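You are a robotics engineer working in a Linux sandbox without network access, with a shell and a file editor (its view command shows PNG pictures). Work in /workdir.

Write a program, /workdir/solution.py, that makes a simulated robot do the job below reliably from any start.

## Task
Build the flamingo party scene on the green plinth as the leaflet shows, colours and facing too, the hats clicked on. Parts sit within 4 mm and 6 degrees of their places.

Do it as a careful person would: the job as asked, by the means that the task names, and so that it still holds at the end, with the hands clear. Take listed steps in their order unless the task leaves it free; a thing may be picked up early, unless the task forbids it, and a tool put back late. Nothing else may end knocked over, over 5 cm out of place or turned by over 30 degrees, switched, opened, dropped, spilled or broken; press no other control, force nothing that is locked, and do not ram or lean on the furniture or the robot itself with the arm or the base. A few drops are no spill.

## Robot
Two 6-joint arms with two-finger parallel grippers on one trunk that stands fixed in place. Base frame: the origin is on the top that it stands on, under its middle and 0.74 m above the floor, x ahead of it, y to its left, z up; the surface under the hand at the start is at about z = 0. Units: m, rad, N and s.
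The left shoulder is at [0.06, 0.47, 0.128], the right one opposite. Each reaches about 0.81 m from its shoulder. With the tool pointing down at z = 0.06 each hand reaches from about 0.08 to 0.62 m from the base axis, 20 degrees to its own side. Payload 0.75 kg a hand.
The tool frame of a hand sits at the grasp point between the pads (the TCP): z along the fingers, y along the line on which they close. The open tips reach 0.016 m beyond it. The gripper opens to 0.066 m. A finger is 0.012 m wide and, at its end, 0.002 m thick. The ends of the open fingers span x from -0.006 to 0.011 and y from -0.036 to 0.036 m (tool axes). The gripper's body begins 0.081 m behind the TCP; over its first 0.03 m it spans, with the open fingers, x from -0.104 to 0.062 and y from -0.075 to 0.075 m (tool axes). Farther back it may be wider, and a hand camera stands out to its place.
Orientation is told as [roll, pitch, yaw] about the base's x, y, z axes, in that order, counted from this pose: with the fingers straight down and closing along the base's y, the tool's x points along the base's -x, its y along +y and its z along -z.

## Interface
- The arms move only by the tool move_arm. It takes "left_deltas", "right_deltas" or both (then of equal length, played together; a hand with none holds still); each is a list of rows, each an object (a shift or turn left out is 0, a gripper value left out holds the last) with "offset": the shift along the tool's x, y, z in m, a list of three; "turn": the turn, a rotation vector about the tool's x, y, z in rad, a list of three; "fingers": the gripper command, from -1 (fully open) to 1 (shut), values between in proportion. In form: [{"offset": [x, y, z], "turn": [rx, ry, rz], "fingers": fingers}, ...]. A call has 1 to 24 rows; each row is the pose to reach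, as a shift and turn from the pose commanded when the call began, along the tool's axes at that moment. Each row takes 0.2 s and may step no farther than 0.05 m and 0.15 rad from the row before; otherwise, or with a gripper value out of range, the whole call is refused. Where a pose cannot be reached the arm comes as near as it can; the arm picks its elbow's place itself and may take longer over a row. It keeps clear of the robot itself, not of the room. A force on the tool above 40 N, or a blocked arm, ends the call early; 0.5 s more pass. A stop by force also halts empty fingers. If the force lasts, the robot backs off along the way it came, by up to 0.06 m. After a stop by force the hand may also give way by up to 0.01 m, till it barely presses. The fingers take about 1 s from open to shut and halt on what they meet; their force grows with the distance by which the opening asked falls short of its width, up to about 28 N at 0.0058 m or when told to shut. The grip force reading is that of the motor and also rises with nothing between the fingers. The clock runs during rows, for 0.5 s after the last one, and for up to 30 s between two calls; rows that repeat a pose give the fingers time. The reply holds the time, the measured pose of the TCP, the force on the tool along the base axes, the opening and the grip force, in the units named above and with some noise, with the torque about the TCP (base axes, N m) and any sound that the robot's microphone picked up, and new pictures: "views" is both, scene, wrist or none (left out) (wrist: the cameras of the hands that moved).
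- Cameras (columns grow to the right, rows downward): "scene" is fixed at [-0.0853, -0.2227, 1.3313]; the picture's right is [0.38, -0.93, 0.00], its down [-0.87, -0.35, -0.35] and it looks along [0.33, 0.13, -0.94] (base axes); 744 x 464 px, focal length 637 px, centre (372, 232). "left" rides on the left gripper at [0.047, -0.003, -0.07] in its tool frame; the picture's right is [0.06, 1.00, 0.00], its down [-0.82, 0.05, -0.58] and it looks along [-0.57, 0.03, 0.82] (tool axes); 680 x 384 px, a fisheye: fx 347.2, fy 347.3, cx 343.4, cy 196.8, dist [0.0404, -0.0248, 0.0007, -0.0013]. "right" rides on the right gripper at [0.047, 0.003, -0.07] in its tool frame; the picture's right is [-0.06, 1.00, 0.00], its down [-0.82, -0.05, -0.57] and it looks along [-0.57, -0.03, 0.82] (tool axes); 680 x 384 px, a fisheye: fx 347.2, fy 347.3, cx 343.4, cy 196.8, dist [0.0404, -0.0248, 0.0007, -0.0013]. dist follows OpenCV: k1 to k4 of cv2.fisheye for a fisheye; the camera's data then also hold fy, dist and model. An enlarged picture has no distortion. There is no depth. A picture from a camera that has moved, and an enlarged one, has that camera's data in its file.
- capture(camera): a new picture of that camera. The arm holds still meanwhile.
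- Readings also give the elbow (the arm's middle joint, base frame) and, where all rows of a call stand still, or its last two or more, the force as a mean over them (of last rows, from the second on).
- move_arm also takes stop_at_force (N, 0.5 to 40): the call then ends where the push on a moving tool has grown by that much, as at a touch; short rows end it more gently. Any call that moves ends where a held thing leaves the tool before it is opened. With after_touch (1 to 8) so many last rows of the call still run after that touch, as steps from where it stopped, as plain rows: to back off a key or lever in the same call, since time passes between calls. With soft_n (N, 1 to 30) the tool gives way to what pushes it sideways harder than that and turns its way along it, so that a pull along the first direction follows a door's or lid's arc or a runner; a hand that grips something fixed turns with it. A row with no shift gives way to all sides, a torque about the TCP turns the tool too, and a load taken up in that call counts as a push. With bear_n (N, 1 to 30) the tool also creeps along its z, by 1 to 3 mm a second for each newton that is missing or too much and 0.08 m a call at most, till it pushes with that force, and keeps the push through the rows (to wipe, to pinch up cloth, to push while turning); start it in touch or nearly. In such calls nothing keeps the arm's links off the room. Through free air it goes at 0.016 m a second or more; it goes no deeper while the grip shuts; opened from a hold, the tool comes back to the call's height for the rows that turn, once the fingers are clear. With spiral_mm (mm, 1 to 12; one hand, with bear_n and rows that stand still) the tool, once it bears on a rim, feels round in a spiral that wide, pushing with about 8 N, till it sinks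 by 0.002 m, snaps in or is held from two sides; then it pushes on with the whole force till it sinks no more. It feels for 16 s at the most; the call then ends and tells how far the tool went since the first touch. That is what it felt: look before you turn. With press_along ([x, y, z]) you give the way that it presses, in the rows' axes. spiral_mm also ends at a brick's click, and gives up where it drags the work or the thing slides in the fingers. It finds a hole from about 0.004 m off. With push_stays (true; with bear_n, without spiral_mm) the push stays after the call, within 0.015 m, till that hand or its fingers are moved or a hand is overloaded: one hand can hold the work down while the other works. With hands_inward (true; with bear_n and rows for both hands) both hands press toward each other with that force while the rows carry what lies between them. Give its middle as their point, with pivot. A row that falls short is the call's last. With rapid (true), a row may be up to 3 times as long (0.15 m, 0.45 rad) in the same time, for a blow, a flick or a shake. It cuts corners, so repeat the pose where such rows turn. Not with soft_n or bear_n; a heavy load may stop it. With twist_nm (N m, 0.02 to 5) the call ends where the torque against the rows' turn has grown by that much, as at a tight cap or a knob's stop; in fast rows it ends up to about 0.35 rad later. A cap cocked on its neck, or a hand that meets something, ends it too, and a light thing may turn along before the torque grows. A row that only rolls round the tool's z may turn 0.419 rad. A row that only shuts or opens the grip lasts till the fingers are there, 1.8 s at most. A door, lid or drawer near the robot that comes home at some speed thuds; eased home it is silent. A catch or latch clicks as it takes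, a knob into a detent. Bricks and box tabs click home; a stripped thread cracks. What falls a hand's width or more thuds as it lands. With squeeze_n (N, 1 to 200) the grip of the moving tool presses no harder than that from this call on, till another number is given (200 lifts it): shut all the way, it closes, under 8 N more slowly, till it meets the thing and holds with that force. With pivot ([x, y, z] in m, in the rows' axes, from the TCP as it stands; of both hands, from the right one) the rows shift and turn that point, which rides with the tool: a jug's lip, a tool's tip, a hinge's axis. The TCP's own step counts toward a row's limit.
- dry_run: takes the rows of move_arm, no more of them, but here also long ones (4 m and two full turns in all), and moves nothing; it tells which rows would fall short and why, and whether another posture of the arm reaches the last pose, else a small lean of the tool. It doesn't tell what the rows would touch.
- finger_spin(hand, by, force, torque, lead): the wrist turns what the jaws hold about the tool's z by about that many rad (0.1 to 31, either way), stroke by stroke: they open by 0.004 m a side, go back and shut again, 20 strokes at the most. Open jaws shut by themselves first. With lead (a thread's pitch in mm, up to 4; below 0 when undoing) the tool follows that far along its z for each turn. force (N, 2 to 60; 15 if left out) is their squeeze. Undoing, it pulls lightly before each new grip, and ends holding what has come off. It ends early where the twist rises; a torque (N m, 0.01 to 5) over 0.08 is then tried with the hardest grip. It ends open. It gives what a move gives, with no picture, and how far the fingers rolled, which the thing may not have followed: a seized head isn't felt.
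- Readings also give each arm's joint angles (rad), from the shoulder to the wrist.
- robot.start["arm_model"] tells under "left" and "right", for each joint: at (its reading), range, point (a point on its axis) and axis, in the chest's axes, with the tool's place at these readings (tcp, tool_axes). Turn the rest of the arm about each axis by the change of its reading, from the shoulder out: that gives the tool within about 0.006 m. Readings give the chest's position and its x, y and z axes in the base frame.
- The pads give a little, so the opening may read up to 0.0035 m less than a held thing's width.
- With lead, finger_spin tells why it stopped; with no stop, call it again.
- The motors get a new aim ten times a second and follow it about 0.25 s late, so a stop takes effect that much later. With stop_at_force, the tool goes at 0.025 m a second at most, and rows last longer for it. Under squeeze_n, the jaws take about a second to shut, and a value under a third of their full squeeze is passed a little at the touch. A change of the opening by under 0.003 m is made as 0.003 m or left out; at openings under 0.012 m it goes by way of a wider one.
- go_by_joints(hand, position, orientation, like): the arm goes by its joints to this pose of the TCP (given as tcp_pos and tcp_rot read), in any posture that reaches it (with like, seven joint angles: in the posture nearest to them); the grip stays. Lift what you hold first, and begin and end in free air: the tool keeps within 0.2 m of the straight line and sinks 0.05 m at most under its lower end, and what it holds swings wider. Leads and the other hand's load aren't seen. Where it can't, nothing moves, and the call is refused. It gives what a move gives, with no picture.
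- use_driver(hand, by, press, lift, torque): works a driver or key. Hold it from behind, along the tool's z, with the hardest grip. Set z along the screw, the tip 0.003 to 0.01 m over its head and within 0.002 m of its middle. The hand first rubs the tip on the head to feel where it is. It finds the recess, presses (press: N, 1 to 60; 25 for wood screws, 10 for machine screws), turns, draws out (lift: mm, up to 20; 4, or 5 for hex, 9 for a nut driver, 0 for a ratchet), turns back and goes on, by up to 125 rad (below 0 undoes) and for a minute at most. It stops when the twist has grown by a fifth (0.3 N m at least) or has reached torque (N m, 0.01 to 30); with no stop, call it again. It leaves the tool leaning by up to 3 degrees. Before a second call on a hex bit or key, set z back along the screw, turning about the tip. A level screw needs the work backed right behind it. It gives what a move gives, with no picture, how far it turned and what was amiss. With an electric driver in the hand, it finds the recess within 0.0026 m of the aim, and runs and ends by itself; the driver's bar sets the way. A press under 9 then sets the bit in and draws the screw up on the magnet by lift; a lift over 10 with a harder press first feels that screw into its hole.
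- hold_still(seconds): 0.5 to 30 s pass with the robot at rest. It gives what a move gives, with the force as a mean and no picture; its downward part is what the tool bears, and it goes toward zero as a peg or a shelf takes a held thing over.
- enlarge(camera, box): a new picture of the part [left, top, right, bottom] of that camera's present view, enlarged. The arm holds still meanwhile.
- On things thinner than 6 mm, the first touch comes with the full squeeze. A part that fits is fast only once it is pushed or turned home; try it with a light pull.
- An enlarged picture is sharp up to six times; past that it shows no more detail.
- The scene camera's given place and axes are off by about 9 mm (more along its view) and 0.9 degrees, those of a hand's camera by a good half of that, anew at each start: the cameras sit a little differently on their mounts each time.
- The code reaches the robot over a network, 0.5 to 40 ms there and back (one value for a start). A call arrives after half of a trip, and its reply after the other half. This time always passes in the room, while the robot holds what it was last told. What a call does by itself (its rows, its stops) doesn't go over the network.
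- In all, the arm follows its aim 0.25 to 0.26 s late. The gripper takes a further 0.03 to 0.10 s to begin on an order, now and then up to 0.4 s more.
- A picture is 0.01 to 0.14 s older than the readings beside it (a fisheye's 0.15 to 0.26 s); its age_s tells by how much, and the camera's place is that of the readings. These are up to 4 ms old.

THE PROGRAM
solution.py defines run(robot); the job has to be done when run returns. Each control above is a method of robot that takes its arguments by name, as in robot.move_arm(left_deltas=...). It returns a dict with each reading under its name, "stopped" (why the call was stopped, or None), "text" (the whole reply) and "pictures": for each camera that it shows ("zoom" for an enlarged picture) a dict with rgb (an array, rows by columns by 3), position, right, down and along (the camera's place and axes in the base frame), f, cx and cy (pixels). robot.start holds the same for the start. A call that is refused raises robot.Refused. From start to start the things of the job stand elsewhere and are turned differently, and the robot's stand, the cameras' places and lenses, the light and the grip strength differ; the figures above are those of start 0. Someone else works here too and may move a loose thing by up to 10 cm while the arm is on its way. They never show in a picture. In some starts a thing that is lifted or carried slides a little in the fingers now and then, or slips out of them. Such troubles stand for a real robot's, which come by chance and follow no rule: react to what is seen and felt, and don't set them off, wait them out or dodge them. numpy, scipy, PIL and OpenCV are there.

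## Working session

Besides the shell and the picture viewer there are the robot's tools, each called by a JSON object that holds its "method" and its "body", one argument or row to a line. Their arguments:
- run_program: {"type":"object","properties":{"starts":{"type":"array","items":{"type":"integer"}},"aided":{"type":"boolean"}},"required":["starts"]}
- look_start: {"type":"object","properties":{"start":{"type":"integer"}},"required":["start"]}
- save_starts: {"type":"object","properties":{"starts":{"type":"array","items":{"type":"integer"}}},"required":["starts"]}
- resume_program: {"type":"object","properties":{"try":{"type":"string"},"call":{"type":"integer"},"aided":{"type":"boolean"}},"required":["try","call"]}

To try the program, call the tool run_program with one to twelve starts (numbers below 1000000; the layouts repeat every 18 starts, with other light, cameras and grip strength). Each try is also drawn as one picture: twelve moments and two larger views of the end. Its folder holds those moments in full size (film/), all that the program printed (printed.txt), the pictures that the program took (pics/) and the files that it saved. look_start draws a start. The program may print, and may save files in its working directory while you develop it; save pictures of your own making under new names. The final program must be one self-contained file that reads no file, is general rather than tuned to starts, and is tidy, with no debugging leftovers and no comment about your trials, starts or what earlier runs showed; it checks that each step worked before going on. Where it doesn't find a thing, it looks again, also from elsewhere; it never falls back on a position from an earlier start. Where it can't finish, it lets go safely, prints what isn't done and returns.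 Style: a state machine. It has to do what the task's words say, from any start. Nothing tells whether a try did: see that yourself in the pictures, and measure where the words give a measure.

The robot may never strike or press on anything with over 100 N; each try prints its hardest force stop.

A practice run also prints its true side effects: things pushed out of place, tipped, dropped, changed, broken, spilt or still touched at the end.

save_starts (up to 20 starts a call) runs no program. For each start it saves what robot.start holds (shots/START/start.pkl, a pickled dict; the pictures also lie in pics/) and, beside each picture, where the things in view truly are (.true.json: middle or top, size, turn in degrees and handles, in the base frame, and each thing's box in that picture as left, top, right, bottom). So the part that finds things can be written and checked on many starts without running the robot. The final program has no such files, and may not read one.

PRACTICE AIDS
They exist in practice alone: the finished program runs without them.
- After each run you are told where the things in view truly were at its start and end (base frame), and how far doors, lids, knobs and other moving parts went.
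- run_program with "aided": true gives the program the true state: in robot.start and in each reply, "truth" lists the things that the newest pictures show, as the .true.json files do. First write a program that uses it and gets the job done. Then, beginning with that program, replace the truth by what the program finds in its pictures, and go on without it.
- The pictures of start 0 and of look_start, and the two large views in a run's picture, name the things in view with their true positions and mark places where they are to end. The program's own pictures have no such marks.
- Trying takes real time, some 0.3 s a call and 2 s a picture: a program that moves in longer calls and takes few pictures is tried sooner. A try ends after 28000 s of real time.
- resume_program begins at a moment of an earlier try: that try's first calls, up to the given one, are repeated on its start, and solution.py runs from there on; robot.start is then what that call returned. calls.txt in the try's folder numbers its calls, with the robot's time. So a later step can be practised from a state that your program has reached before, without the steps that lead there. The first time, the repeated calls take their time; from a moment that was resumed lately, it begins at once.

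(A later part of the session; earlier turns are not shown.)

View /workdir/runs/002_start1/pics/000_scene.png

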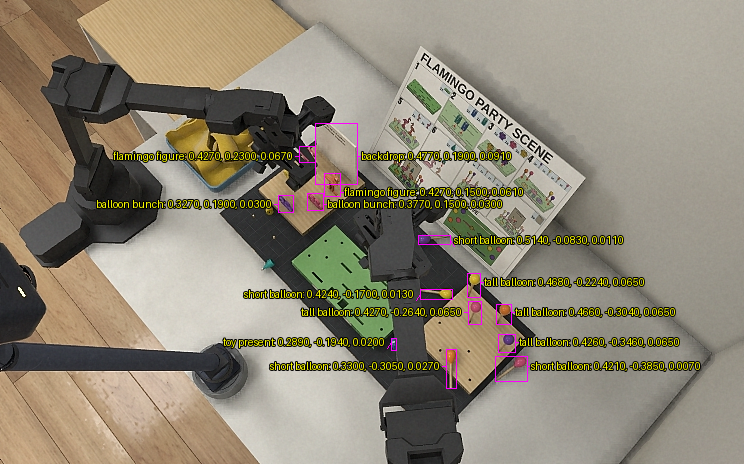

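```bash
cd /workdir; mkdir -p viz; cat > /tmp/m.py <<'E'
import pickle,cv2,numpy as np,json
ims=[]
for i in range(18):
    s=pickle.load(open(f'shots/{i}/start.pkl','rb'))
    p=s['pictures']['scene']
    im=p['rgb'][:,:,::-1].copy()
    cv2.putText(im,str(i),(10,30),0,1,(0,0,255),2)
    ims.append(im)
    print(i,p['position'],p['along'],p['f'],s['left_tcp_pos'],s['right_tcp_pos'],s['chest position'])
for k in range(3):
    g=ims[k*6:k*6+6]
    cv2.imwrite(f'viz/scenes{k}.png',np.vstack([np.hstack(g[0:2]),np.hstack(g[2:4]),np.hstack(g[4:6])]))
for i in range(18):
    T={}
    for c in ['scene','left','right']:
        for t in json.load(open(f'shots/{i}/pics/000_{c}.true.json'))['things']:
            T[(t['name'],tuple(t['centre']))]=t
    print('---',i)
    for k,t in T.items():
        print('  ',t['name'],t['centre'],t['size'],t['yaw'],t['tilt'],t['foot_top_z'])
E
python3 /tmp/m.py
```

```text
0 [-0.0853 -0.2227  1.3313] [ 0.3282  0.1329 -0.9352] 637.4 [0.3239, 0.1437, 0.222] [0.3083, -0.1749, 0.2812] [-0.0001, -0.0, 0.1283]
1 [-0.0023 -0.3961  1.2854] [ 0.2951  0.3063 -0.905 ] 637.4 [0.3208, 0.15, 0.2218] [0.3338, -0.1175, 0.2217] [-0.0002, -0.0001, 0.1279]
2 [-0.0826 -0.0044  0.645 ] [ 0.5495 -0.0319 -0.8349] 292.1 [0.3202, 0.1523, 0.2722] [0.3331, -0.1213, 0.2216] [-0.0003, -0.0001, 0.1277]
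3 [ 0.1094 -0.178   1.064 ] [ 0.2643  0.1462 -0.9533] 637.4 [0.3025, 0.1848, 0.2562] [0.3461, -0.0747, 0.22] [0.0001, 0.0, 0.128]
4 [-0.4452  0.6589  0.8196] [ 0.6104 -0.5789 -0.5406] 637.4 [0.3394, 0.1014, 0.2206] [0.3214, -0.1483, 0.222] [-0.0001, 0.0001, 0.1279]
5 [-0.0914 -0.0144  0.6378] [ 0.4572 -0.0955 -0.8842] 331.3 [0.3698, 0.1949, 0.2217] [0.3334, -0.1202, 0.2217] [0.0001, -0.0, 0.128]
6 [0.0517 0.0448 0.9806] [ 0.2275 -0.1451 -0.9629] 514.7 [0.3642, 0.2063, 0.2222] [0.3493, -0.059, 0.22] [-0.0, -0.0, 0.1279]
7 [0.111  0.7645 0.3389] [ 0.3206 -0.915  -0.2448] 637.4 [0.3209, 0.1512, 0.2218] [0.3734, -0.1884, 0.2219] [0.0001, 0.0001, 0.128]
8 [-0.1319 -0.2644  1.2586] [ 0.3529  0.1851 -0.9171] 637.4 [0.3547, 0.2217, 0.2224] [0.335, -0.1146, 0.2583] [0.0, -0.0001, 0.1282]
9 [-0.044  -0.5065  0.8664] [ 0.3577  0.4341 -0.8268] 550.8 [0.3054, 0.1794, 0.2577] [0.335, -0.1143, 0.2213] [0.0003, -0.0, 0.128]
10 [-0.0683 -0.3689  1.2803] [ 0.3293  0.2864 -0.8997] 637.4 [0.3238, 0.1443, 0.2653] [0.3141, -0.1641, 0.2223] [0.0001, 0.0, 0.128]
11 [-0.1562  0.4709  0.6911] [ 0.4972 -0.5628 -0.6603] 637.4 [0.3613, 0.2113, 0.2227] [0.3412, -0.0932, 0.2214] [0.0001, -0.0, 0.1281]
12 [-0.0727 -0.2453  1.3222] [ 0.3349  0.1621 -0.9282] 637.4 [0.3185, 0.1553, 0.2215] [0.3258, -0.1395, 0.2219] [-0.0001, -0.0002, 0.1282]
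13 [-0.5735  0.7189  0.4423] [ 0.7167 -0.6443 -0.2668] 637.4 [0.3361, 0.1127, 0.2209] [0.3667, -0.2018, 0.2223] [0.0001, -0.0001, 0.1279]
14 [ 0.1279 -0.1945  0.9806] [ 0.167   0.1804 -0.9693] 412.6 [0.3206, 0.1515, 0.2218] [0.2778, -0.0819, 0.2564] [0.0002, -0.0001, 0.128]
15 [ 0.0515 -0.1907  0.9723] [ 0.277   0.1741 -0.945 ] 560.3 [0.3656, 0.2035, 0.2216] [0.3188, -0.1532, 0.2218] [0.0001, 0.0002, 0.128]
16 [-0.154  -0.3181  1.3275] [ 0.3674  0.2157 -0.9047] 637.4 [0.3357, 0.1134, 0.2212] [0.3331, -0.1199, 0.2217] [-0.0, -0.0001, 0.128]
17 [ 0.1571 -0.1634  0.9956] [ 0.2094  0.1755 -0.962 ] 538.2 [0.3663, 0.2032, 0.2221] [0.3362, -0.1137, 0.2432] [-0.0002, -0.0, 0.128]
--- 0
   flamingo figure [0.427, 0.23, 0.067] [0.058, 0.004, 0.118] -90.0 0 [0.008, 0.126]
   flamingo figure [0.427, 0.15, 0.061] [0.051, 0.004, 0.106] -90.0 0 [0.008, 0.114]
   balloon bunch [0.377, 0.23, 0.03] [0.048, 0.004, 0.044] -90.0 0 [0.008, 0.052]
   balloon bunch [0.377, 0.15, 0.03] [0.048, 0.004, 0.044] -90.0 0 [0.008, 0.052]
   balloon bunch [0.327, 0.19, 0.03] [0.048, 0.004, 0.044] -90.0 0 [0.008, 0.052]
   backdrop [0.477, 0.19, 0.091] [0.13, 0.004, 0.166] -90.0 0 [0.008, 0.174]
   tall balloon [0.427, -0.346, 0.065] [0.021, 0.02, 0.113] -90.0 1 [0.008, 0.121]
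   tall balloon [0.467, -0.224, 0.065] [0.021, 0.02, 0.113] -90.0 1 [0.008, 0.121]
   short balloon [0.394, -0.36, 0.026] [0.021, 0.02, 0.074] -59.0 74 [0.002, 0.05]
   short balloon [0.484, -0.373, 0.011] [0.021, 0.02, 0.074] 122.0 76 [-0.008, 0.029]
   tall balloon [0.466, -0.304, 0.065] [0.021, 0.02, 0.113] -90.0 1 [0.008, 0.121]
   tall balloon [0.428, -0.264, 0.065] [0.021, 0.02, 0.113] -90.0 1 [0.008, 0.121]
   short balloon [0.315, -0.21, 0.013] [0.021, 0.02, 0.074] 158.0 82 [-0.002, 0.028]
   short balloon [0.433, -0.148, 0.013] [0.021, 0.02, 0.074] -61.0 82 [-0.002, 0.028]
   toy present [0.239, -0.387, 0.014] [0.016, 0.016, 0.028] 92.0 0 [0.0, 0.028]
   toy present [0.234, -0.215, 0.02] [0.016, 0.016, 0.028] 71.0 0 [0.006, 0.034]
--- 1
   flamingo figure [0.427, 0.23, 0.067] [0.058, 0.004, 0.118] -90.0 0 [0.008, 0.126]
   flamingo figure [0.427, 0.15, 0.061] [0.051, 0.004, 0.106] -90.0 0 [0.008, 0.114]
   balloon bunch [0.377, 0.23, 0.03] [0.048, 0.004, 0.044] -90.0 0 [0.008, 0.052]
   balloon bunch [0.377, 0.15, 0.03] [0.048, 0.004, 0.044] -90.0 0 [0.008, 0.052]
   balloon bunch [0.327, 0.19, 0.03] [0.048, 0.004, 0.044] -90.0 0 [0.008, 0.052]
   backdrop [0.477, 0.19, 0.091] [0.13, 0.004, 0.166] -90.0 0 [0.008, 0.174]
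   tall balloon [0.426, -0.346, 0.065] [0.021, 0.02, 0.113] -90.0 1 [0.008, 0.121]
   tall balloon [0.468, -0.224, 0.065] [0.021, 0.02, 0.113] -90.0 2 [0.008, 0.121]
   short balloon [0.421, -0.385, 0.007] [0.021, 0.02, 0.074] 81.0 82 [-0.008, 0.022]
   short balloon [0.33, -0.305, 0.027] [0.021, 0.02, 0.074] -51.0 76 [0.005, 0.049]
   tall balloon [0.466, -0.304, 0.065] [0.021, 0.02, 0.113] -90.0 1 [0.008, 0.121]
   tall balloon [0.427, -0.264, 0.065] [0.021, 0.02, 0.113] -90.0 1 [0.008, 0.121]
   short balloon [0.424, -0.17, 0.013] [0.021, 0.02, 0.074] 35.0 82 [-0.002, 0.028]
   short balloon [0.514, -0.083, 0.011] [0.021, 0.02, 0.074] -119.0 76 [-0.008, 0.029]
   toy present [0.214, -0.357, 0.02] [0.016, 0.016, 0.028] -32.0 0 [0.006, 0.034]
   toy present [0.289, -0.194, 0.02] [0.016, 0.016, 0.028] -26.0 0 [0.006, 0.034]
--- 2
   flamingo figure [0.427, 0.23, 0.067] [0.058, 0.004, 0.118] -90.0 0 [0.008, 0.126]
   flamingo figure [0.427, 0.15, 0.061] [0.051, 0.004, 0.106] -90.0 0 [0.008, 0.114]
   balloon bunch [0.377, 0.23, 0.03] [0.048, 0.004, 0.044] -90.0 0 [0.008, 0.052]
   balloon bunch [0.377, 0.15, 0.03] [0.048, 0.004, 0.044] -90.0 0 [0.008, 0.052]
   balloon bunch [0.327, 0.19, 0.03] [0.048, 0.004, 0.044] -90.0 0 [0.008, 0.052]
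   backdrop [0.477, 0.19, 0.091] [0.13, 0.004, 0.166] -90.0 0 [0.008, 0.174]
   tall balloon [0.426, -0.346, 0.065] [0.021, 0.02, 0.113] -90.0 1 [0.008, 0.121]
   short balloon [0.519, -0.309, 0.009] [0.021, 0.02, 0.074] 18.0 88 [-0.002, 0.021]
   short balloon [0.371, -0.415, 0.007] [0.021, 0.02, 0.074] -83.0 82 [-0.01, 0.024]
   tall balloon [0.466, -0.304, 0.065] [0.021, 0.02, 0.113] -90.0 1 [0.008, 0.121]
   tall balloon [0.427, -0.264, 0.065] [0.021, 0.02, 0.113] -90.0 1 [0.008, 0.121]
   short balloon [0.444, -0.118, 0.013] [0.021, 0.02, 0.074] 137.0 82 [-0.002, 0.028]
   short balloon [0.49, 0.005, 0.013] [0.021, 0.02, 0.074] -26.0 82 [-0.002, 0.028]
   toy present [0.302, -0.318, 0.02] [0.016, 0.016, 0.028] -111.0 0 [0.006, 0.034]
   toy present [0.115, -0.157, 0.014] [0.016, 0.016, 0.028] 80.0 0 [0.0, 0.028]
   party hat [0.185, 0.119, 0.006] [0.016, 0.016, 0.031] 138.0 103 [-0.008, 0.02]
--- 3
   flamingo figure [0.427, 0.23, 0.067] [0.058, 0.004, 0.118] -90.0 0 [0.008, 0.126]
   flamingo figure [0.427, 0.15, 0.061] [0.051, 0.004, 0.106] -90.0 0 [0.008, 0.114]
   balloon bunch [0.377, 0.23, 0.03] [0.048, 0.004, 0.044] -90.0 0 [0.008, 0.052]
   balloon bunch [0.377, 0.15, 0.03] [0.048, 0.004, 0.044] -90.0 0 [0.008, 0.052]
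   balloon bunch [0.327, 0.19, 0.03] [0.048, 0.004, 0.044] -90.0 0 [0.008, 0.052]
   backdrop [0.477, 0.19, 0.091] [0.13, 0.004, 0.166] -90.0 0 [0.008, 0.174]
   tall balloon [0.427, -0.346, 0.065] [0.021, 0.02, 0.113] -90.0 1 [0.008, 0.121]
   tall balloon [0.468, -0.223, 0.065] [0.021, 0.02, 0.113] -90.0 2 [0.008, 0.121]
   short balloon [0.523, -0.395, 0.007] [0.021, 0.02, 0.074] 104.0 82 [-0.008, 0.023]
   short balloon [0.35, -0.385, 0.007] [0.021, 0.02, 0.074] -79.0 82 [-0.008, 0.022]
   tall balloon [0.466, -0.304, 0.065] [0.021, 0.02, 0.113] -90.0 1 [0.008, 0.121]
   tall balloon [0.428, -0.264, 0.065] [0.021, 0.02, 0.113] -90.0 1 [0.008, 0.121]
   short balloon [0.465, -0.065, 0.013] [0.021, 0.02, 0.074] -32.0 82 [-0.002, 0.028]
   short balloon [0.407, -0.149, 0.013] [0.021, 0.02, 0.074] -29.0 82 [-0.002, 0.028]
   toy present [0.261, -0.391, 0.008] [0.016, 0.016, 0.028] -4.0 90 [0.0, 0.016]
   toy present [0.185, -0.173, 0.014] [0.016, 0.016, 0.028] 91.0 0 [0.0, 0.028]
--- 4
   flamingo figure [0.427, 0.23, 0.067] [0.058, 0.004, 0.118] -90.0 0 [0.008, 0.126]
   flamingo figure [0.427, 0.15, 0.061] [0.051, 0.004, 0.106] -90.0 0 [0.008, 0.114]
   balloon bunch [0.377, 0.23, 0.03] [0.048, 0.004, 0.044] -90.0 0 [0.008, 0.052]
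   balloon bunch [0.377, 0.15, 0.03] [0.048, 0.004, 0.044] -90.0 0 [0.008, 0.052]
   balloon bunch [0.327, 0.19, 0.03] [0.048, 0.004, 0.044] -90.0 0 [0.008, 0.052]
   backdrop [0.477, 0.19, 0.091] [0.13, 0.004, 0.166] -90.0 0 [0.008, 0.174]
   tall balloon [0.427, -0.346, 0.065] [0.021, 0.02, 0.113] -90.0 1 [0.008, 0.121]
   tall balloon [0.468, -0.223, 0.065] [0.021, 0.02, 0.113] -90.0 2 [0.008, 0.121]
   short balloon [0.5, -0.369, 0.009] [0.021, 0.02, 0.074] -31.0 88 [-0.006, 0.025]
   short balloon [0.34, -0.377, 0.01] [0.021, 0.02, 0.074] 72.0 88 [-0.005, 0.025]
   tall balloon [0.466, -0.304, 0.065] [0.021, 0.02, 0.113] -90.0 1 [0.008, 0.121]
   tall balloon [0.428, -0.264, 0.065] [0.021, 0.02, 0.113] -90.0 1 [0.008, 0.121]
   short balloon [0.321, -0.234, 0.023] [0.021, 0.02, 0.074] 136.0 67 [-0.004, 0.05]
   short balloon [0.416, 0.024, 0.013] [0.021, 0.02, 0.074] -128.0 82 [-0.002, 0.028]
   toy present [0.221, -0.329, 0.02] [0.016, 0.016, 0.028] 26.0 0 [0.006, 0.034]
   toy present [0.221, -0.2, 0.02] [0.016, 0.016, 0.028] -114.0 0 [0.006, 0.034]
--- 5
   flamingo figure [0.427, 0.23, 0.067] [0.058, 0.004, 0.118] -90.0 0 [0.008, 0.126]
   flamingo figure [0.427, 0.15, 0.061] [0.051, 0.004, 0.106] -90.0 0 [0.008, 0.114]
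   balloon bunch [0.377, 0.23, 0.03] [0.048, 0.004, 0.044] -90.0 0 [0.008, 0.052]
   balloon bunch [0.377, 0.15, 0.03] [0.048, 0.004, 0.044] -90.0 0 [0.008, 0.052]
   balloon bunch [0.327, 0.19, 0.03] [0.048, 0.004, 0.044] -90.0 0 [0.008, 0.052]
   backdrop [0.477, 0.19, 0.091] [0.13, 0.004, 0.166] -90.0 0 [0.008, 0.174]
   tall balloon [0.427, -0.346, 0.065] [0.021, 0.02, 0.113] -90.0 1 [0.008, 0.121]
   tall balloon [0.468, -0.223, 0.065] [0.021, 0.02, 0.113] -90.0 2 [0.008, 0.121]
   short balloon [0.505, -0.356, 0.012] [0.021, 0.02, 0.074] 177.0 80 [-0.004, 0.029]
   short balloon [0.302, -0.266, 0.013] [0.021, 0.02, 0.074] 164.0 82 [-0.002, 0.028]
   tall balloon [0.466, -0.304, 0.065] [0.021, 0.02, 0.113] -90.0 1 [0.008, 0.121]
   tall balloon [0.428, -0.264, 0.065] [0.021, 0.02, 0.113] -90.0 1 [0.008, 0.121]
   short balloon [0.342, -0.265, 0.045] [0.021, 0.02, 0.074] -90.0 0 [0.008, 0.082]
   short balloon [0.46, 0.026, 0.013] [0.021, 0.02, 0.074] -59.0 82 [-0.002, 0.028]
   toy present [0.291, -0.408, 0.014] [0.016, 0.016, 0.028] 65.0 0 [0.0, 0.028]
   toy present [0.282, -0.195, 0.02] [0.016, 0.016, 0.028] -124.0 0 [0.006, 0.034]
--- 6
   flamingo figure [0.427, 0.23, 0.067] [0.058, 0.004, 0.118] -90.0 0 [0.008, 0.126]
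   flamingo figure [0.427, 0.15, 0.061] [0.051, 0.004, 0.106] -90.0 0 [0.008, 0.114]
   balloon bunch [0.377, 0.23, 0.03] [0.048, 0.004, 0.044] -90.0 0 [0.008, 0.052]
   balloon bunch [0.377, 0.15, 0.03] [0.048, 0.004, 0.044] -90.0 0 [0.008, 0.052]
   balloon bunch [0.327, 0.19, 0.03] [0.048, 0.004, 0.044] -90.0 0 [0.008, 0.052]
   backdrop [0.477, 0.19, 0.091] [0.13, 0.004, 0.166] -90.0 0 [0.008, 0.174]
   tall balloon [0.426, -0.346, 0.065] [0.021, 0.02, 0.113] -90.0 1 [0.008, 0.121]
   tall balloon [0.468, -0.224, 0.065] [0.021, 0.02, 0.113] -90.0 2 [0.008, 0.121]
   short balloon [0.354, -0.31, 0.029] [0.021, 0.02, 0.074] -162.0 82 [0.012, 0.046]
   short balloon [0.301, -0.26, 0.013] [0.021, 0.02, 0.074] -31.0 82 [-0.002, 0.028]
   tall balloon [0.466, -0.304, 0.065] [0.021, 0.02, 0.113] -90.0 1 [0.008, 0.121]
   tall balloon [0.427, -0.264, 0.065] [0.021, 0.02, 0.113] -90.0 1 [0.008, 0.121]
   short balloon [0.489, 0.006, 0.013] [0.021, 0.02, 0.074] -155.0 82 [-0.002, 0.028]
   short balloon [0.438, -0.09, 0.013] [0.021, 0.02, 0.074] 80.0 82 [-0.002, 0.028]
   toy present [0.202, -0.386, 0.014] [0.016, 0.016, 0.028] -46.0 0 [0.0, 0.028]
   toy present [0.133, -0.163, 0.014] [0.016, 0.016, 0.028] -53.0 0 [0.0, 0.028]
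--- 7
   flamingo figure [0.427, 0.23, 0.067] [0.058, 0.004, 0.118] -90.0 0 [0.008, 0.126]
   flamingo figure [0.427, 0.15, 0.061] [0.051, 0.004, 0.106] -90.0 0 [0.008, 0.114]
   balloon bunch [0.377, 0.23, 0.03] [0.048, 0.004, 0.044] -90.0 0 [0.008, 0.052]
   balloon bunch [0.377, 0.15, 0.03] [0.048, 0.004, 0.044] -90.0 0 [0.008, 0.052]
   balloon bunch [0.327, 0.19, 0.03] [0.048, 0.004, 0.044] -90.0 0 [0.008, 0.052]
   backdrop [0.477, 0.19, 0.091] [0.13, 0.004, 0.166] -90.0 0 [0.008, 0.174]
   tall balloon [0.426, -0.346, 0.065] [0.021, 0.02, 0.113] -90.0 1 [0.008, 0.121]
   tall balloon [0.468, -0.224, 0.065] [0.021, 0.02, 0.113] -90.0 2 [0.008, 0.121]
   short balloon [0.501, -0.381, 0.009] [0.021, 0.02, 0.074] -33.0 88 [-0.002, 0.021]
   short balloon [0.344, -0.387, 0.007] [0.021, 0.02, 0.074] 91.0 82 [-0.008, 0.022]
   tall balloon [0.466, -0.304, 0.065] [0.021, 0.02, 0.113] -90.0 1 [0.008, 0.121]
   tall balloon [0.427, -0.264, 0.065] [0.021, 0.02, 0.113] -90.0 1 [0.008, 0.121]
   short balloon [0.48, -0.147, 0.013] [0.021, 0.02, 0.074] 33.0 82 [-0.002, 0.028]
   short balloon [0.426, 0.025, 0.013] [0.021, 0.02, 0.074] -13.0 82 [-0.002, 0.028]
   toy present [0.209, -0.384, 0.014] [0.016, 0.016, 0.028] -31.0 0 [0.0, 0.028]
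   toy present [0.181, -0.223, 0.008] [0.016, 0.016, 0.028] 93.0 90 [0.0, 0.016]
--- 8
   flamingo figure [0.427, 0.23, 0.067] [0.058, 0.004, 0.118] -90.0 0 [0.008, 0.126]
   flamingo figure [0.427, 0.15, 0.061] [0.051, 0.004, 0.106] -90.0 0 [0.008, 0.114]
   balloon bunch [0.377, 0.23, 0.03] [0.048, 0.004, 0.044] -90.0 0 [0.008, 0.052]
   balloon bunch [0.377, 0.15, 0.03] [0.048, 0.004, 0.044] -90.0 0 [0.008, 0.052]
   balloon bunch [0.327, 0.19, 0.03] [0.048, 0.004, 0.044] -90.0 0 [0.008, 0.052]
   backdrop [0.477, 0.19, 0.091] [0.13, 0.004, 0.166] -90.0 0 [0.008, 0.174]
   tall balloon [0.426, -0.346, 0.065] [0.021, 0.02, 0.113] -90.0 1 [0.008, 0.121]
   tall balloon [0.468, -0.224, 0.065] [0.021, 0.02, 0.113] -90.0 2 [0.008, 0.121]
   short balloon [0.301, -0.271, 0.013] [0.021, 0.02, 0.074] 13.0 82 [-0.002, 0.028]
   short balloon [0.322, -0.372, 0.011] [0.021, 0.02, 0.074] -114.0 76 [-0.008, 0.029]
   tall balloon [0.466, -0.304, 0.065] [0.021, 0.02, 0.113] -90.0 1 [0.008, 0.121]
   tall balloon [0.427, -0.264, 0.065] [0.021, 0.02, 0.113] -90.0 1 [0.008, 0.121]
   short balloon [0.466, 0.063, 0.013] [0.021, 0.02, 0.074] -49.0 82 [-0.002, 0.028]
   short balloon [0.466, -0.026, 0.013] [0.021, 0.02, 0.074] 45.0 82 [-0.002, 0.028]
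   toy present [0.183, -0.381, 0.008] [0.016, 0.016, 0.028] -31.0 90 [0.0, 0.016]
   toy present [0.17, -0.225, 0.014] [0.016, 0.016, 0.028] -123.0 0 [0.0, 0.028]
--- 9
   flamingo figure [0.427, 0.23, 0.067] [0.058, 0.004, 0.118] -90.0 0 [0.008, 0.126]
   flamingo figure [0.427, 0.15, 0.061] [0.051, 0.004, 0.106] -90.0 0 [0.008, 0.114]
   balloon bunch [0.377, 0.23, 0.03] [0.048, 0.004, 0.044] -90.0 0 [0.008, 0.052]
   balloon bunch [0.377, 0.15, 0.03] [0.048, 0.004, 0.044] -90.0 0 [0.008, 0.052]
   balloon bunch [0.327, 0.19, 0.03] [0.048, 0.004, 0.044] -90.0 0 [0.008, 0.052]
   backdrop [0.477, 0.19, 0.091] [0.13, 0.004, 0.166] -90.0 0 [0.008, 0.174]
   tall balloon [0.427, -0.346, 0.065] [0.021, 0.02, 0.113] -90.0 1 [0.008, 0.121]
   tall balloon [0.468, -0.223, 0.065] [0.021, 0.02, 0.113] -90.0 2 [0.008, 0.121]
   short balloon [0.321, -0.365, 0.012] [0.021, 0.02, 0.074] -134.0 78 [-0.006, 0.029]
   short balloon [0.52, -0.365, 0.011] [0.021, 0.02, 0.074] -155.0 76 [-0.008, 0.029]
   tall balloon [0.466, -0.304, 0.065] [0.021, 0.02, 0.113] -90.0 1 [0.008, 0.121]
   tall balloon [0.428, -0.264, 0.065] [0.021, 0.02, 0.113] -90.0 1 [0.008, 0.121]
   short balloon [0.499, 0.007, 0.011] [0.021, 0.02, 0.074] 82.0 91 [-0.001, 0.022]
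   short balloon [0.432, -0.137, 0.013] [0.021, 0.02, 0.074] 35.0 82 [-0.002, 0.028]
   toy present [0.229, -0.414, 0.014] [0.016, 0.016, 0.028] 161.0 0 [0.0, 0.028]
   toy present [0.216, -0.181, 0.02] [0.016, 0.016, 0.028] 28.0 0 [0.006, 0.034]
--- 10
   flamingo figure [0.427, 0.23, 0.067] [0.058, 0.004, 0.118] -90.0 0 [0.008, 0.126]
   flamingo figure [0.427, 0.15, 0.061] [0.051, 0.004, 0.106] -90.0 0 [0.008, 0.114]
   balloon bunch [0.377, 0.23, 0.03] [0.048, 0.004, 0.044] -90.0 0 [0.008, 0.052]
   balloon bunch [0.377, 0.15, 0.03] [0.048, 0.004, 0.044] -90.0 0 [0.008, 0.052]
   balloon bunch [0.327, 0.19, 0.03] [0.048, 0.004, 0.044] -90.0 0 [0.008, 0.052]
   backdrop [0.477, 0.19, 0.091] [0.13, 0.004, 0.166] -90.0 0 [0.008, 0.174]
   tall balloon [0.427, -0.346, 0.065] [0.021, 0.02, 0.113] -90.0 1 [0.008, 0.121]
   tall balloon [0.468, -0.223, 0.065] [0.021, 0.02, 0.113] -90.0 2 [0.008, 0.121]
   short balloon [0.507, -0.319, 0.012] [0.021, 0.02, 0.074] -159.0 79 [-0.005, 0.029]
   short balloon [0.309, -0.369, 0.009] [0.021, 0.02, 0.074] 25.0 88 [-0.006, 0.025]
   tall balloon [0.466, -0.304, 0.065] [0.021, 0.02, 0.113] -90.0 1 [0.008, 0.121]
   tall balloon [0.428, -0.264, 0.065] [0.021, 0.02, 0.113] -90.0 1 [0.008, 0.121]
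   short balloon [0.461, -0.157, 0.013] [0.021, 0.02, 0.074] 80.0 82 [-0.002, 0.028]
   short balloon [0.477, 0.069, 0.013] [0.021, 0.02, 0.074] -137.0 82 [-0.002, 0.028]
   toy present [0.253, -0.363, 0.02] [0.016, 0.016, 0.028] 104.0 0 [0.006, 0.034]
   toy present [0.24, -0.27, 0.02] [0.016, 0.016, 0.028] -48.0 0 [0.006, 0.034]
--- 11
   flamingo figure [0.427, 0.23, 0.067] [0.058, 0.004, 0.118] -90.0 0 [0.008, 0.126]
   flamingo figure [0.427, 0.15, 0.061] [0.051, 0.004, 0.106] -90.0 0 [0.008, 0.114]
   balloon bunch [0.377, 0.23, 0.03] [0.048, 0.004, 0.044] -90.0 0 [0.008, 0.052]
   balloon bunch [0.377, 0.15, 0.03] [0.048, 0.004, 0.044] -90.0 0 [0.008, 0.052]
   balloon bunch [0.327, 0.19, 0.03] [0.048, 0.004, 0.044] -90.0 0 [0.008, 0.052]
   backdrop [0.477, 0.19, 0.091] [0.13, 0.004, 0.166] -90.0 0 [0.008, 0.174]
   tall balloon [0.427, -0.346, 0.065] [0.021, 0.02, 0.113] -90.0 1 [0.008, 0.121]
   tall balloon [0.468, -0.223, 0.065] [0.021, 0.02, 0.113] -90.0 2 [0.008, 0.121]
   short balloon [0.382, -0.305, 0.045] [0.021, 0.02, 0.074] -90.0 0 [0.008, 0.082]
   short balloon [0.487, -0.413, 0.007] [0.021, 0.02, 0.074] 83.0 82 [-0.011, 0.025]
   tall balloon [0.466, -0.304, 0.065] [0.021, 0.02, 0.113] -90.0 1 [0.008, 0.121]
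   tall balloon [0.428, -0.264, 0.065] [0.021, 0.02, 0.113] -90.0 1 [0.008, 0.121]
   short balloon [0.455, -0.122, 0.013] [0.021, 0.02, 0.074] 49.0 82 [-0.002, 0.028]
   short balloon [0.336, -0.205, 0.024] [0.021, 0.02, 0.074] 84.0 106 [0.002, 0.046]
   toy present [0.226, -0.327, 0.02] [0.016, 0.016, 0.028] 25.0 0 [0.006, 0.034]
   toy present [0.229, -0.204, 0.02] [0.016, 0.016, 0.028] 37.0 0 [0.006, 0.034]
--- 12
   flamingo figure [0.427, 0.23, 0.067] [0.058, 0.004, 0.118] -90.0 0 [0.008, 0.126]
   flamingo figure [0.427, 0.15, 0.061] [0.051, 0.004, 0.106] -90.0 0 [0.008, 0.114]
   balloon bunch [0.377, 0.23, 0.03] [0.048, 0.004, 0.044] -90.0 0 [0.008, 0.052]
   balloon bunch [0.377, 0.15, 0.03] [0.048, 0.004, 0.044] -90.0 0 [0.008, 0.052]
   balloon bunch [0.327, 0.19, 0.03] [0.048, 0.004, 0.044] -90.0 0 [0.008, 0.052]
   backdrop [0.477, 0.19, 0.091] [0.13, 0.004, 0.166] -90.0 0 [0.008, 0.174]
   tall balloon [0.426, -0.346, 0.065] [0.021, 0.02, 0.113] -90.0 1 [0.008, 0.121]
   tall balloon [0.468, -0.224, 0.065] [0.021, 0.02, 0.113] -90.0 2 [0.008, 0.121]
   short balloon [0.349, -0.408, 0.007] [0.021, 0.02, 0.074] -101.0 82 [-0.008, 0.022]
   short balloon [0.508, -0.355, 0.009] [0.021, 0.02, 0.074] 134.0 88 [-0.002, 0.021]
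   tall balloon [0.466, -0.304, 0.065] [0.021, 0.02, 0.113] -90.0 1 [0.008, 0.121]
   tall balloon [0.427, -0.264, 0.065] [0.021, 0.02, 0.113] -90.0 1 [0.008, 0.121]
   short balloon [0.428, -0.125, 0.013] [0.021, 0.02, 0.074] 74.0 82 [-0.002, 0.028]
   short balloon [0.518, -0.152, 0.01] [0.021, 0.02, 0.074] -30.0 88 [-0.006, 0.025]
   toy present [0.276, -0.279, 0.02] [0.016, 0.016, 0.028] 69.0 0 [0.006, 0.034]
   toy present [0.164, -0.18, 0.014] [0.016, 0.016, 0.028] -20.0 0 [0.0, 0.028]
--- 13
   flamingo figure [0.377, 0.23, 0.067] [0.058, 0.004, 0.118] -90.0 0 [0.008, 0.126]
   flamingo figure [0.377, 0.15, 0.061] [0.051, 0.004, 0.106] -90.0 0 [0.008, 0.114]
   balloon bunch [0.327, 0.23, 0.03] [0.048, 0.004, 0.044] -90.0 0 [0.008, 0.052]
   balloon bunch [0.327, 0.15, 0.03] [0.048, 0.004, 0.044] -90.0 0 [0.008, 0.052]
   balloon bunch [0.277, 0.19, 0.03] [0.048, 0.004, 0.044] -90.0 0 [0.008, 0.052]
   backdrop [0.427, 0.19, 0.091] [0.13, 0.004, 0.166] -90.0 0 [0.008, 0.174]
   tall balloon [0.377, -0.346, 0.065] [0.021, 0.02, 0.113] -90.0 1 [0.008, 0.121]
   tall balloon [0.418, -0.224, 0.065] [0.021, 0.02, 0.113] -90.0 2 [0.008, 0.121]
   short balloon [0.332, -0.305, 0.045] [0.021, 0.02, 0.074] -90.0 0 [0.008, 0.082]
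   short balloon [0.313, -0.289, 0.029] [0.021, 0.02, 0.074] -162.0 82 [0.012, 0.046]
   tall balloon [0.416, -0.304, 0.065] [0.021, 0.02, 0.113] -90.0 1 [0.008, 0.121]
   tall balloon [0.378, -0.264, 0.065] [0.021, 0.02, 0.113] -90.0 1 [0.008, 0.121]
   short balloon [0.45, -0.174, 0.011] [0.021, 0.02, 0.074] -111.0 78 [-0.006, 0.029]
   short balloon [0.428, -0.121, 0.013] [0.021, 0.02, 0.074] 28.0 82 [-0.002, 0.028]
   toy present [0.243, -0.452, 0.014] [0.016, 0.016, 0.028] 163.0 0 [0.0, 0.028]
   toy present [0.176, -0.073, 0.02] [0.016, 0.016, 0.028] 19.0 0 [0.006, 0.034]
--- 14
   flamingo figure [0.427, 0.23, 0.067] [0.058, 0.004, 0.118] -90.0 0 [0.008, 0.126]
   flamingo figure [0.427, 0.15, 0.061] [0.051, 0.004, 0.106] -90.0 0 [0.008, 0.114]
   balloon bunch [0.377, 0.23, 0.03] [0.048, 0.004, 0.044] -90.0 0 [0.008, 0.052]
   balloon bunch [0.377, 0.15, 0.03] [0.048, 0.004, 0.044] -90.0 0 [0.008, 0.052]
   balloon bunch [0.327, 0.19, 0.03] [0.048, 0.004, 0.044] -90.0 0 [0.008, 0.052]
   backdrop [0.477, 0.19, 0.091] [0.13, 0.004, 0.166] -90.0 0 [0.008, 0.174]
   tall balloon [0.426, -0.346, 0.065] [0.021, 0.02, 0.113] -90.0 1 [0.008, 0.121]
   tall balloon [0.467, -0.224, 0.065] [0.021, 0.02, 0.113] -90.0 1 [0.008, 0.121]
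   short balloon [0.326, -0.307, 0.025] [0.021, 0.02, 0.074] -59.0 73 [0.001, 0.049]
   short balloon [0.504, -0.286, 0.013] [0.021, 0.02, 0.074] 11.0 82 [-0.002, 0.028]
   tall balloon [0.466, -0.304, 0.065] [0.021, 0.02, 0.113] -90.0 1 [0.008, 0.121]
   tall balloon [0.427, -0.264, 0.065] [0.021, 0.02, 0.113] -90.0 1 [0.008, 0.121]
   short balloon [0.47, -0.073, 0.013] [0.021, 0.02, 0.074] 83.0 82 [-0.002, 0.028]
   short balloon [0.425, 0.033, 0.013] [0.021, 0.02, 0.074] -116.0 82 [-0.002, 0.028]
   toy present [0.278, -0.361, 0.02] [0.016, 0.016, 0.028] 76.0 0 [0.006, 0.034]
   toy present [0.213, 0.09, 0.02] [0.016, 0.016, 0.028] -105.0 0 [0.006, 0.034]
--- 15
   flamingo figure [0.427, 0.23, 0.067] [0.058, 0.004, 0.118] -90.0 0 [0.008, 0.126]
   flamingo figure [0.427, 0.15, 0.061] [0.051, 0.004, 0.106] -90.0 0 [0.008, 0.114]
   balloon bunch [0.377, 0.23, 0.03] [0.048, 0.004, 0.044] -90.0 0 [0.008, 0.052]
   balloon bunch [0.377, 0.15, 0.03] [0.048, 0.004, 0.044] -90.0 0 [0.008, 0.052]
   balloon bunch [0.327, 0.19, 0.03] [0.048, 0.004, 0.044] -90.0 0 [0.008, 0.052]
   backdrop [0.477, 0.19, 0.091] [0.13, 0.004, 0.166] -90.0 0 [0.008, 0.174]
   tall balloon [0.426, -0.346, 0.065] [0.021, 0.02, 0.113] -90.0 1 [0.008, 0.121]
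   tall balloon [0.468, -0.224, 0.065] [0.021, 0.02, 0.113] -90.0 2 [0.008, 0.121]
   short balloon [0.382, -0.305, 0.045] [0.021, 0.02, 0.074] -90.0 0 [0.008, 0.082]
   short balloon [0.302, -0.252, 0.013] [0.021, 0.02, 0.074] -15.0 82 [-0.002, 0.028]
   tall balloon [0.466, -0.304, 0.065] [0.021, 0.02, 0.113] -90.0 1 [0.008, 0.121]
   tall balloon [0.427, -0.264, 0.065] [0.021, 0.02, 0.113] -90.0 1 [0.008, 0.121]
   short balloon [0.495, -0.174, 0.013] [0.021, 0.02, 0.074] 16.0 82 [-0.002, 0.028]
   short balloon [0.386, -0.167, 0.013] [0.021, 0.02, 0.074] -55.0 82 [-0.002, 0.028]
   toy present [0.214, -0.4, 0.014] [0.016, 0.016, 0.028] -102.0 0 [0.0, 0.028]
   toy present [0.113, -0.17, 0.014] [0.016, 0.016, 0.028] -135.0 0 [0.0, 0.028]
--- 16
   flamingo figure [0.377, 0.23, 0.067] [0.058, 0.004, 0.118] -90.0 0 [0.008, 0.126]
   flamingo figure [0.377, 0.15, 0.061] [0.051, 0.004, 0.106] -90.0 0 [0.008, 0.114]
   balloon bunch [0.327, 0.23, 0.03] [0.048, 0.004, 0.044] -90.0 0 [0.008, 0.052]
   balloon bunch [0.327, 0.15, 0.03] [0.048, 0.004, 0.044] -90.0 0 [0.008, 0.052]
   balloon bunch [0.277, 0.19, 0.03] [0.048, 0.004, 0.044] -90.0 0 [0.008, 0.052]
   backdrop [0.427, 0.19, 0.091] [0.13, 0.004, 0.166] -90.0 0 [0.008, 0.174]
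   tall balloon [0.377, -0.346, 0.065] [0.021, 0.02, 0.113] -90.0 1 [0.008, 0.121]
   tall balloon [0.417, -0.224, 0.065] [0.021, 0.02, 0.113] -90.0 1 [0.008, 0.121]
   short balloon [0.459, -0.391, 0.007] [0.021, 0.02, 0.074] 160.0 82 [-0.01, 0.024]
   short balloon [0.31, -0.308, 0.029] [0.021, 0.02, 0.074] 162.0 82 [0.01, 0.048]
   tall balloon [0.416, -0.304, 0.065] [0.021, 0.02, 0.113] -90.0 1 [0.008, 0.121]
   tall balloon [0.378, -0.264, 0.065] [0.021, 0.02, 0.113] -90.0 1 [0.008, 0.121]
   short balloon [0.393, -0.191, 0.013] [0.021, 0.02, 0.074] -44.0 82 [-0.004, 0.03]
   short balloon [0.404, -0.138, 0.013] [0.021, 0.02, 0.074] 146.0 82 [-0.002, 0.028]
   toy present [0.232, -0.303, 0.02] [0.016, 0.016, 0.028] 158.0 0 [0.006, 0.034]
   toy present [0.178, -0.227, 0.02] [0.016, 0.016, 0.028] 115.0 0 [0.006, 0.034]
--- 17
   flamingo figure [0.427, 0.23, 0.067] [0.058, 0.004, 0.118] -90.0 0 [0.008, 0.126]
   flamingo figure [0.427, 0.15, 0.061] [0.051, 0.004, 0.106] -90.0 0 [0.008, 0.114]
   balloon bunch [0.377, 0.23, 0.03] [0.048, 0.004, 0.044] -90.0 0 [0.008, 0.052]
   balloon bunch [0.377, 0.15, 0.03] [0.048, 0.004, 0.044] -90.0 0 [0.008, 0.052]
   balloon bunch [0.327, 0.19, 0.03] [0.048, 0.004, 0.044] -90.0 0 [0.008, 0.052]
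   backdrop [0.477, 0.19, 0.091] [0.13, 0.004, 0.166] -90.0 0 [0.008, 0.174]
   tall balloon [0.426, -0.346, 0.065] [0.021, 0.02, 0.113] -90.0 1 [0.008, 0.121]
   tall balloon [0.468, -0.224, 0.065] [0.021, 0.02, 0.113] -90.0 2 [0.008, 0.121]
   short balloon [0.351, -0.383, 0.009] [0.021, 0.02, 0.074] -71.0 88 [-0.002, 0.021]
   short balloon [0.306, -0.283, 0.013] [0.021, 0.02, 0.074] 170.0 82 [-0.002, 0.028]
   tall balloon [0.466, -0.304, 0.065] [0.021, 0.02, 0.113] -90.0 1 [0.008, 0.121]
   tall balloon [0.427, -0.264, 0.065] [0.021, 0.02, 0.113] -90.0 1 [0.008, 0.121]
   short balloon [0.458, 0.03, 0.013] [0.021, 0.02, 0.074] -55.0 82 [-0.002, 0.028]
   short balloon [0.382, -0.225, 0.045] [0.021, 0.02, 0.074] -90.0 0 [0.008, 0.082]
   toy present [0.297, -0.402, 0.014] [0.016, 0.016, 0.028] -49.0 0 [0.0, 0.028]
   toy present [0.145, -0.176, 0.014] [0.016, 0.016, 0.028] -111.0 0 [0.0, 0.028]
```

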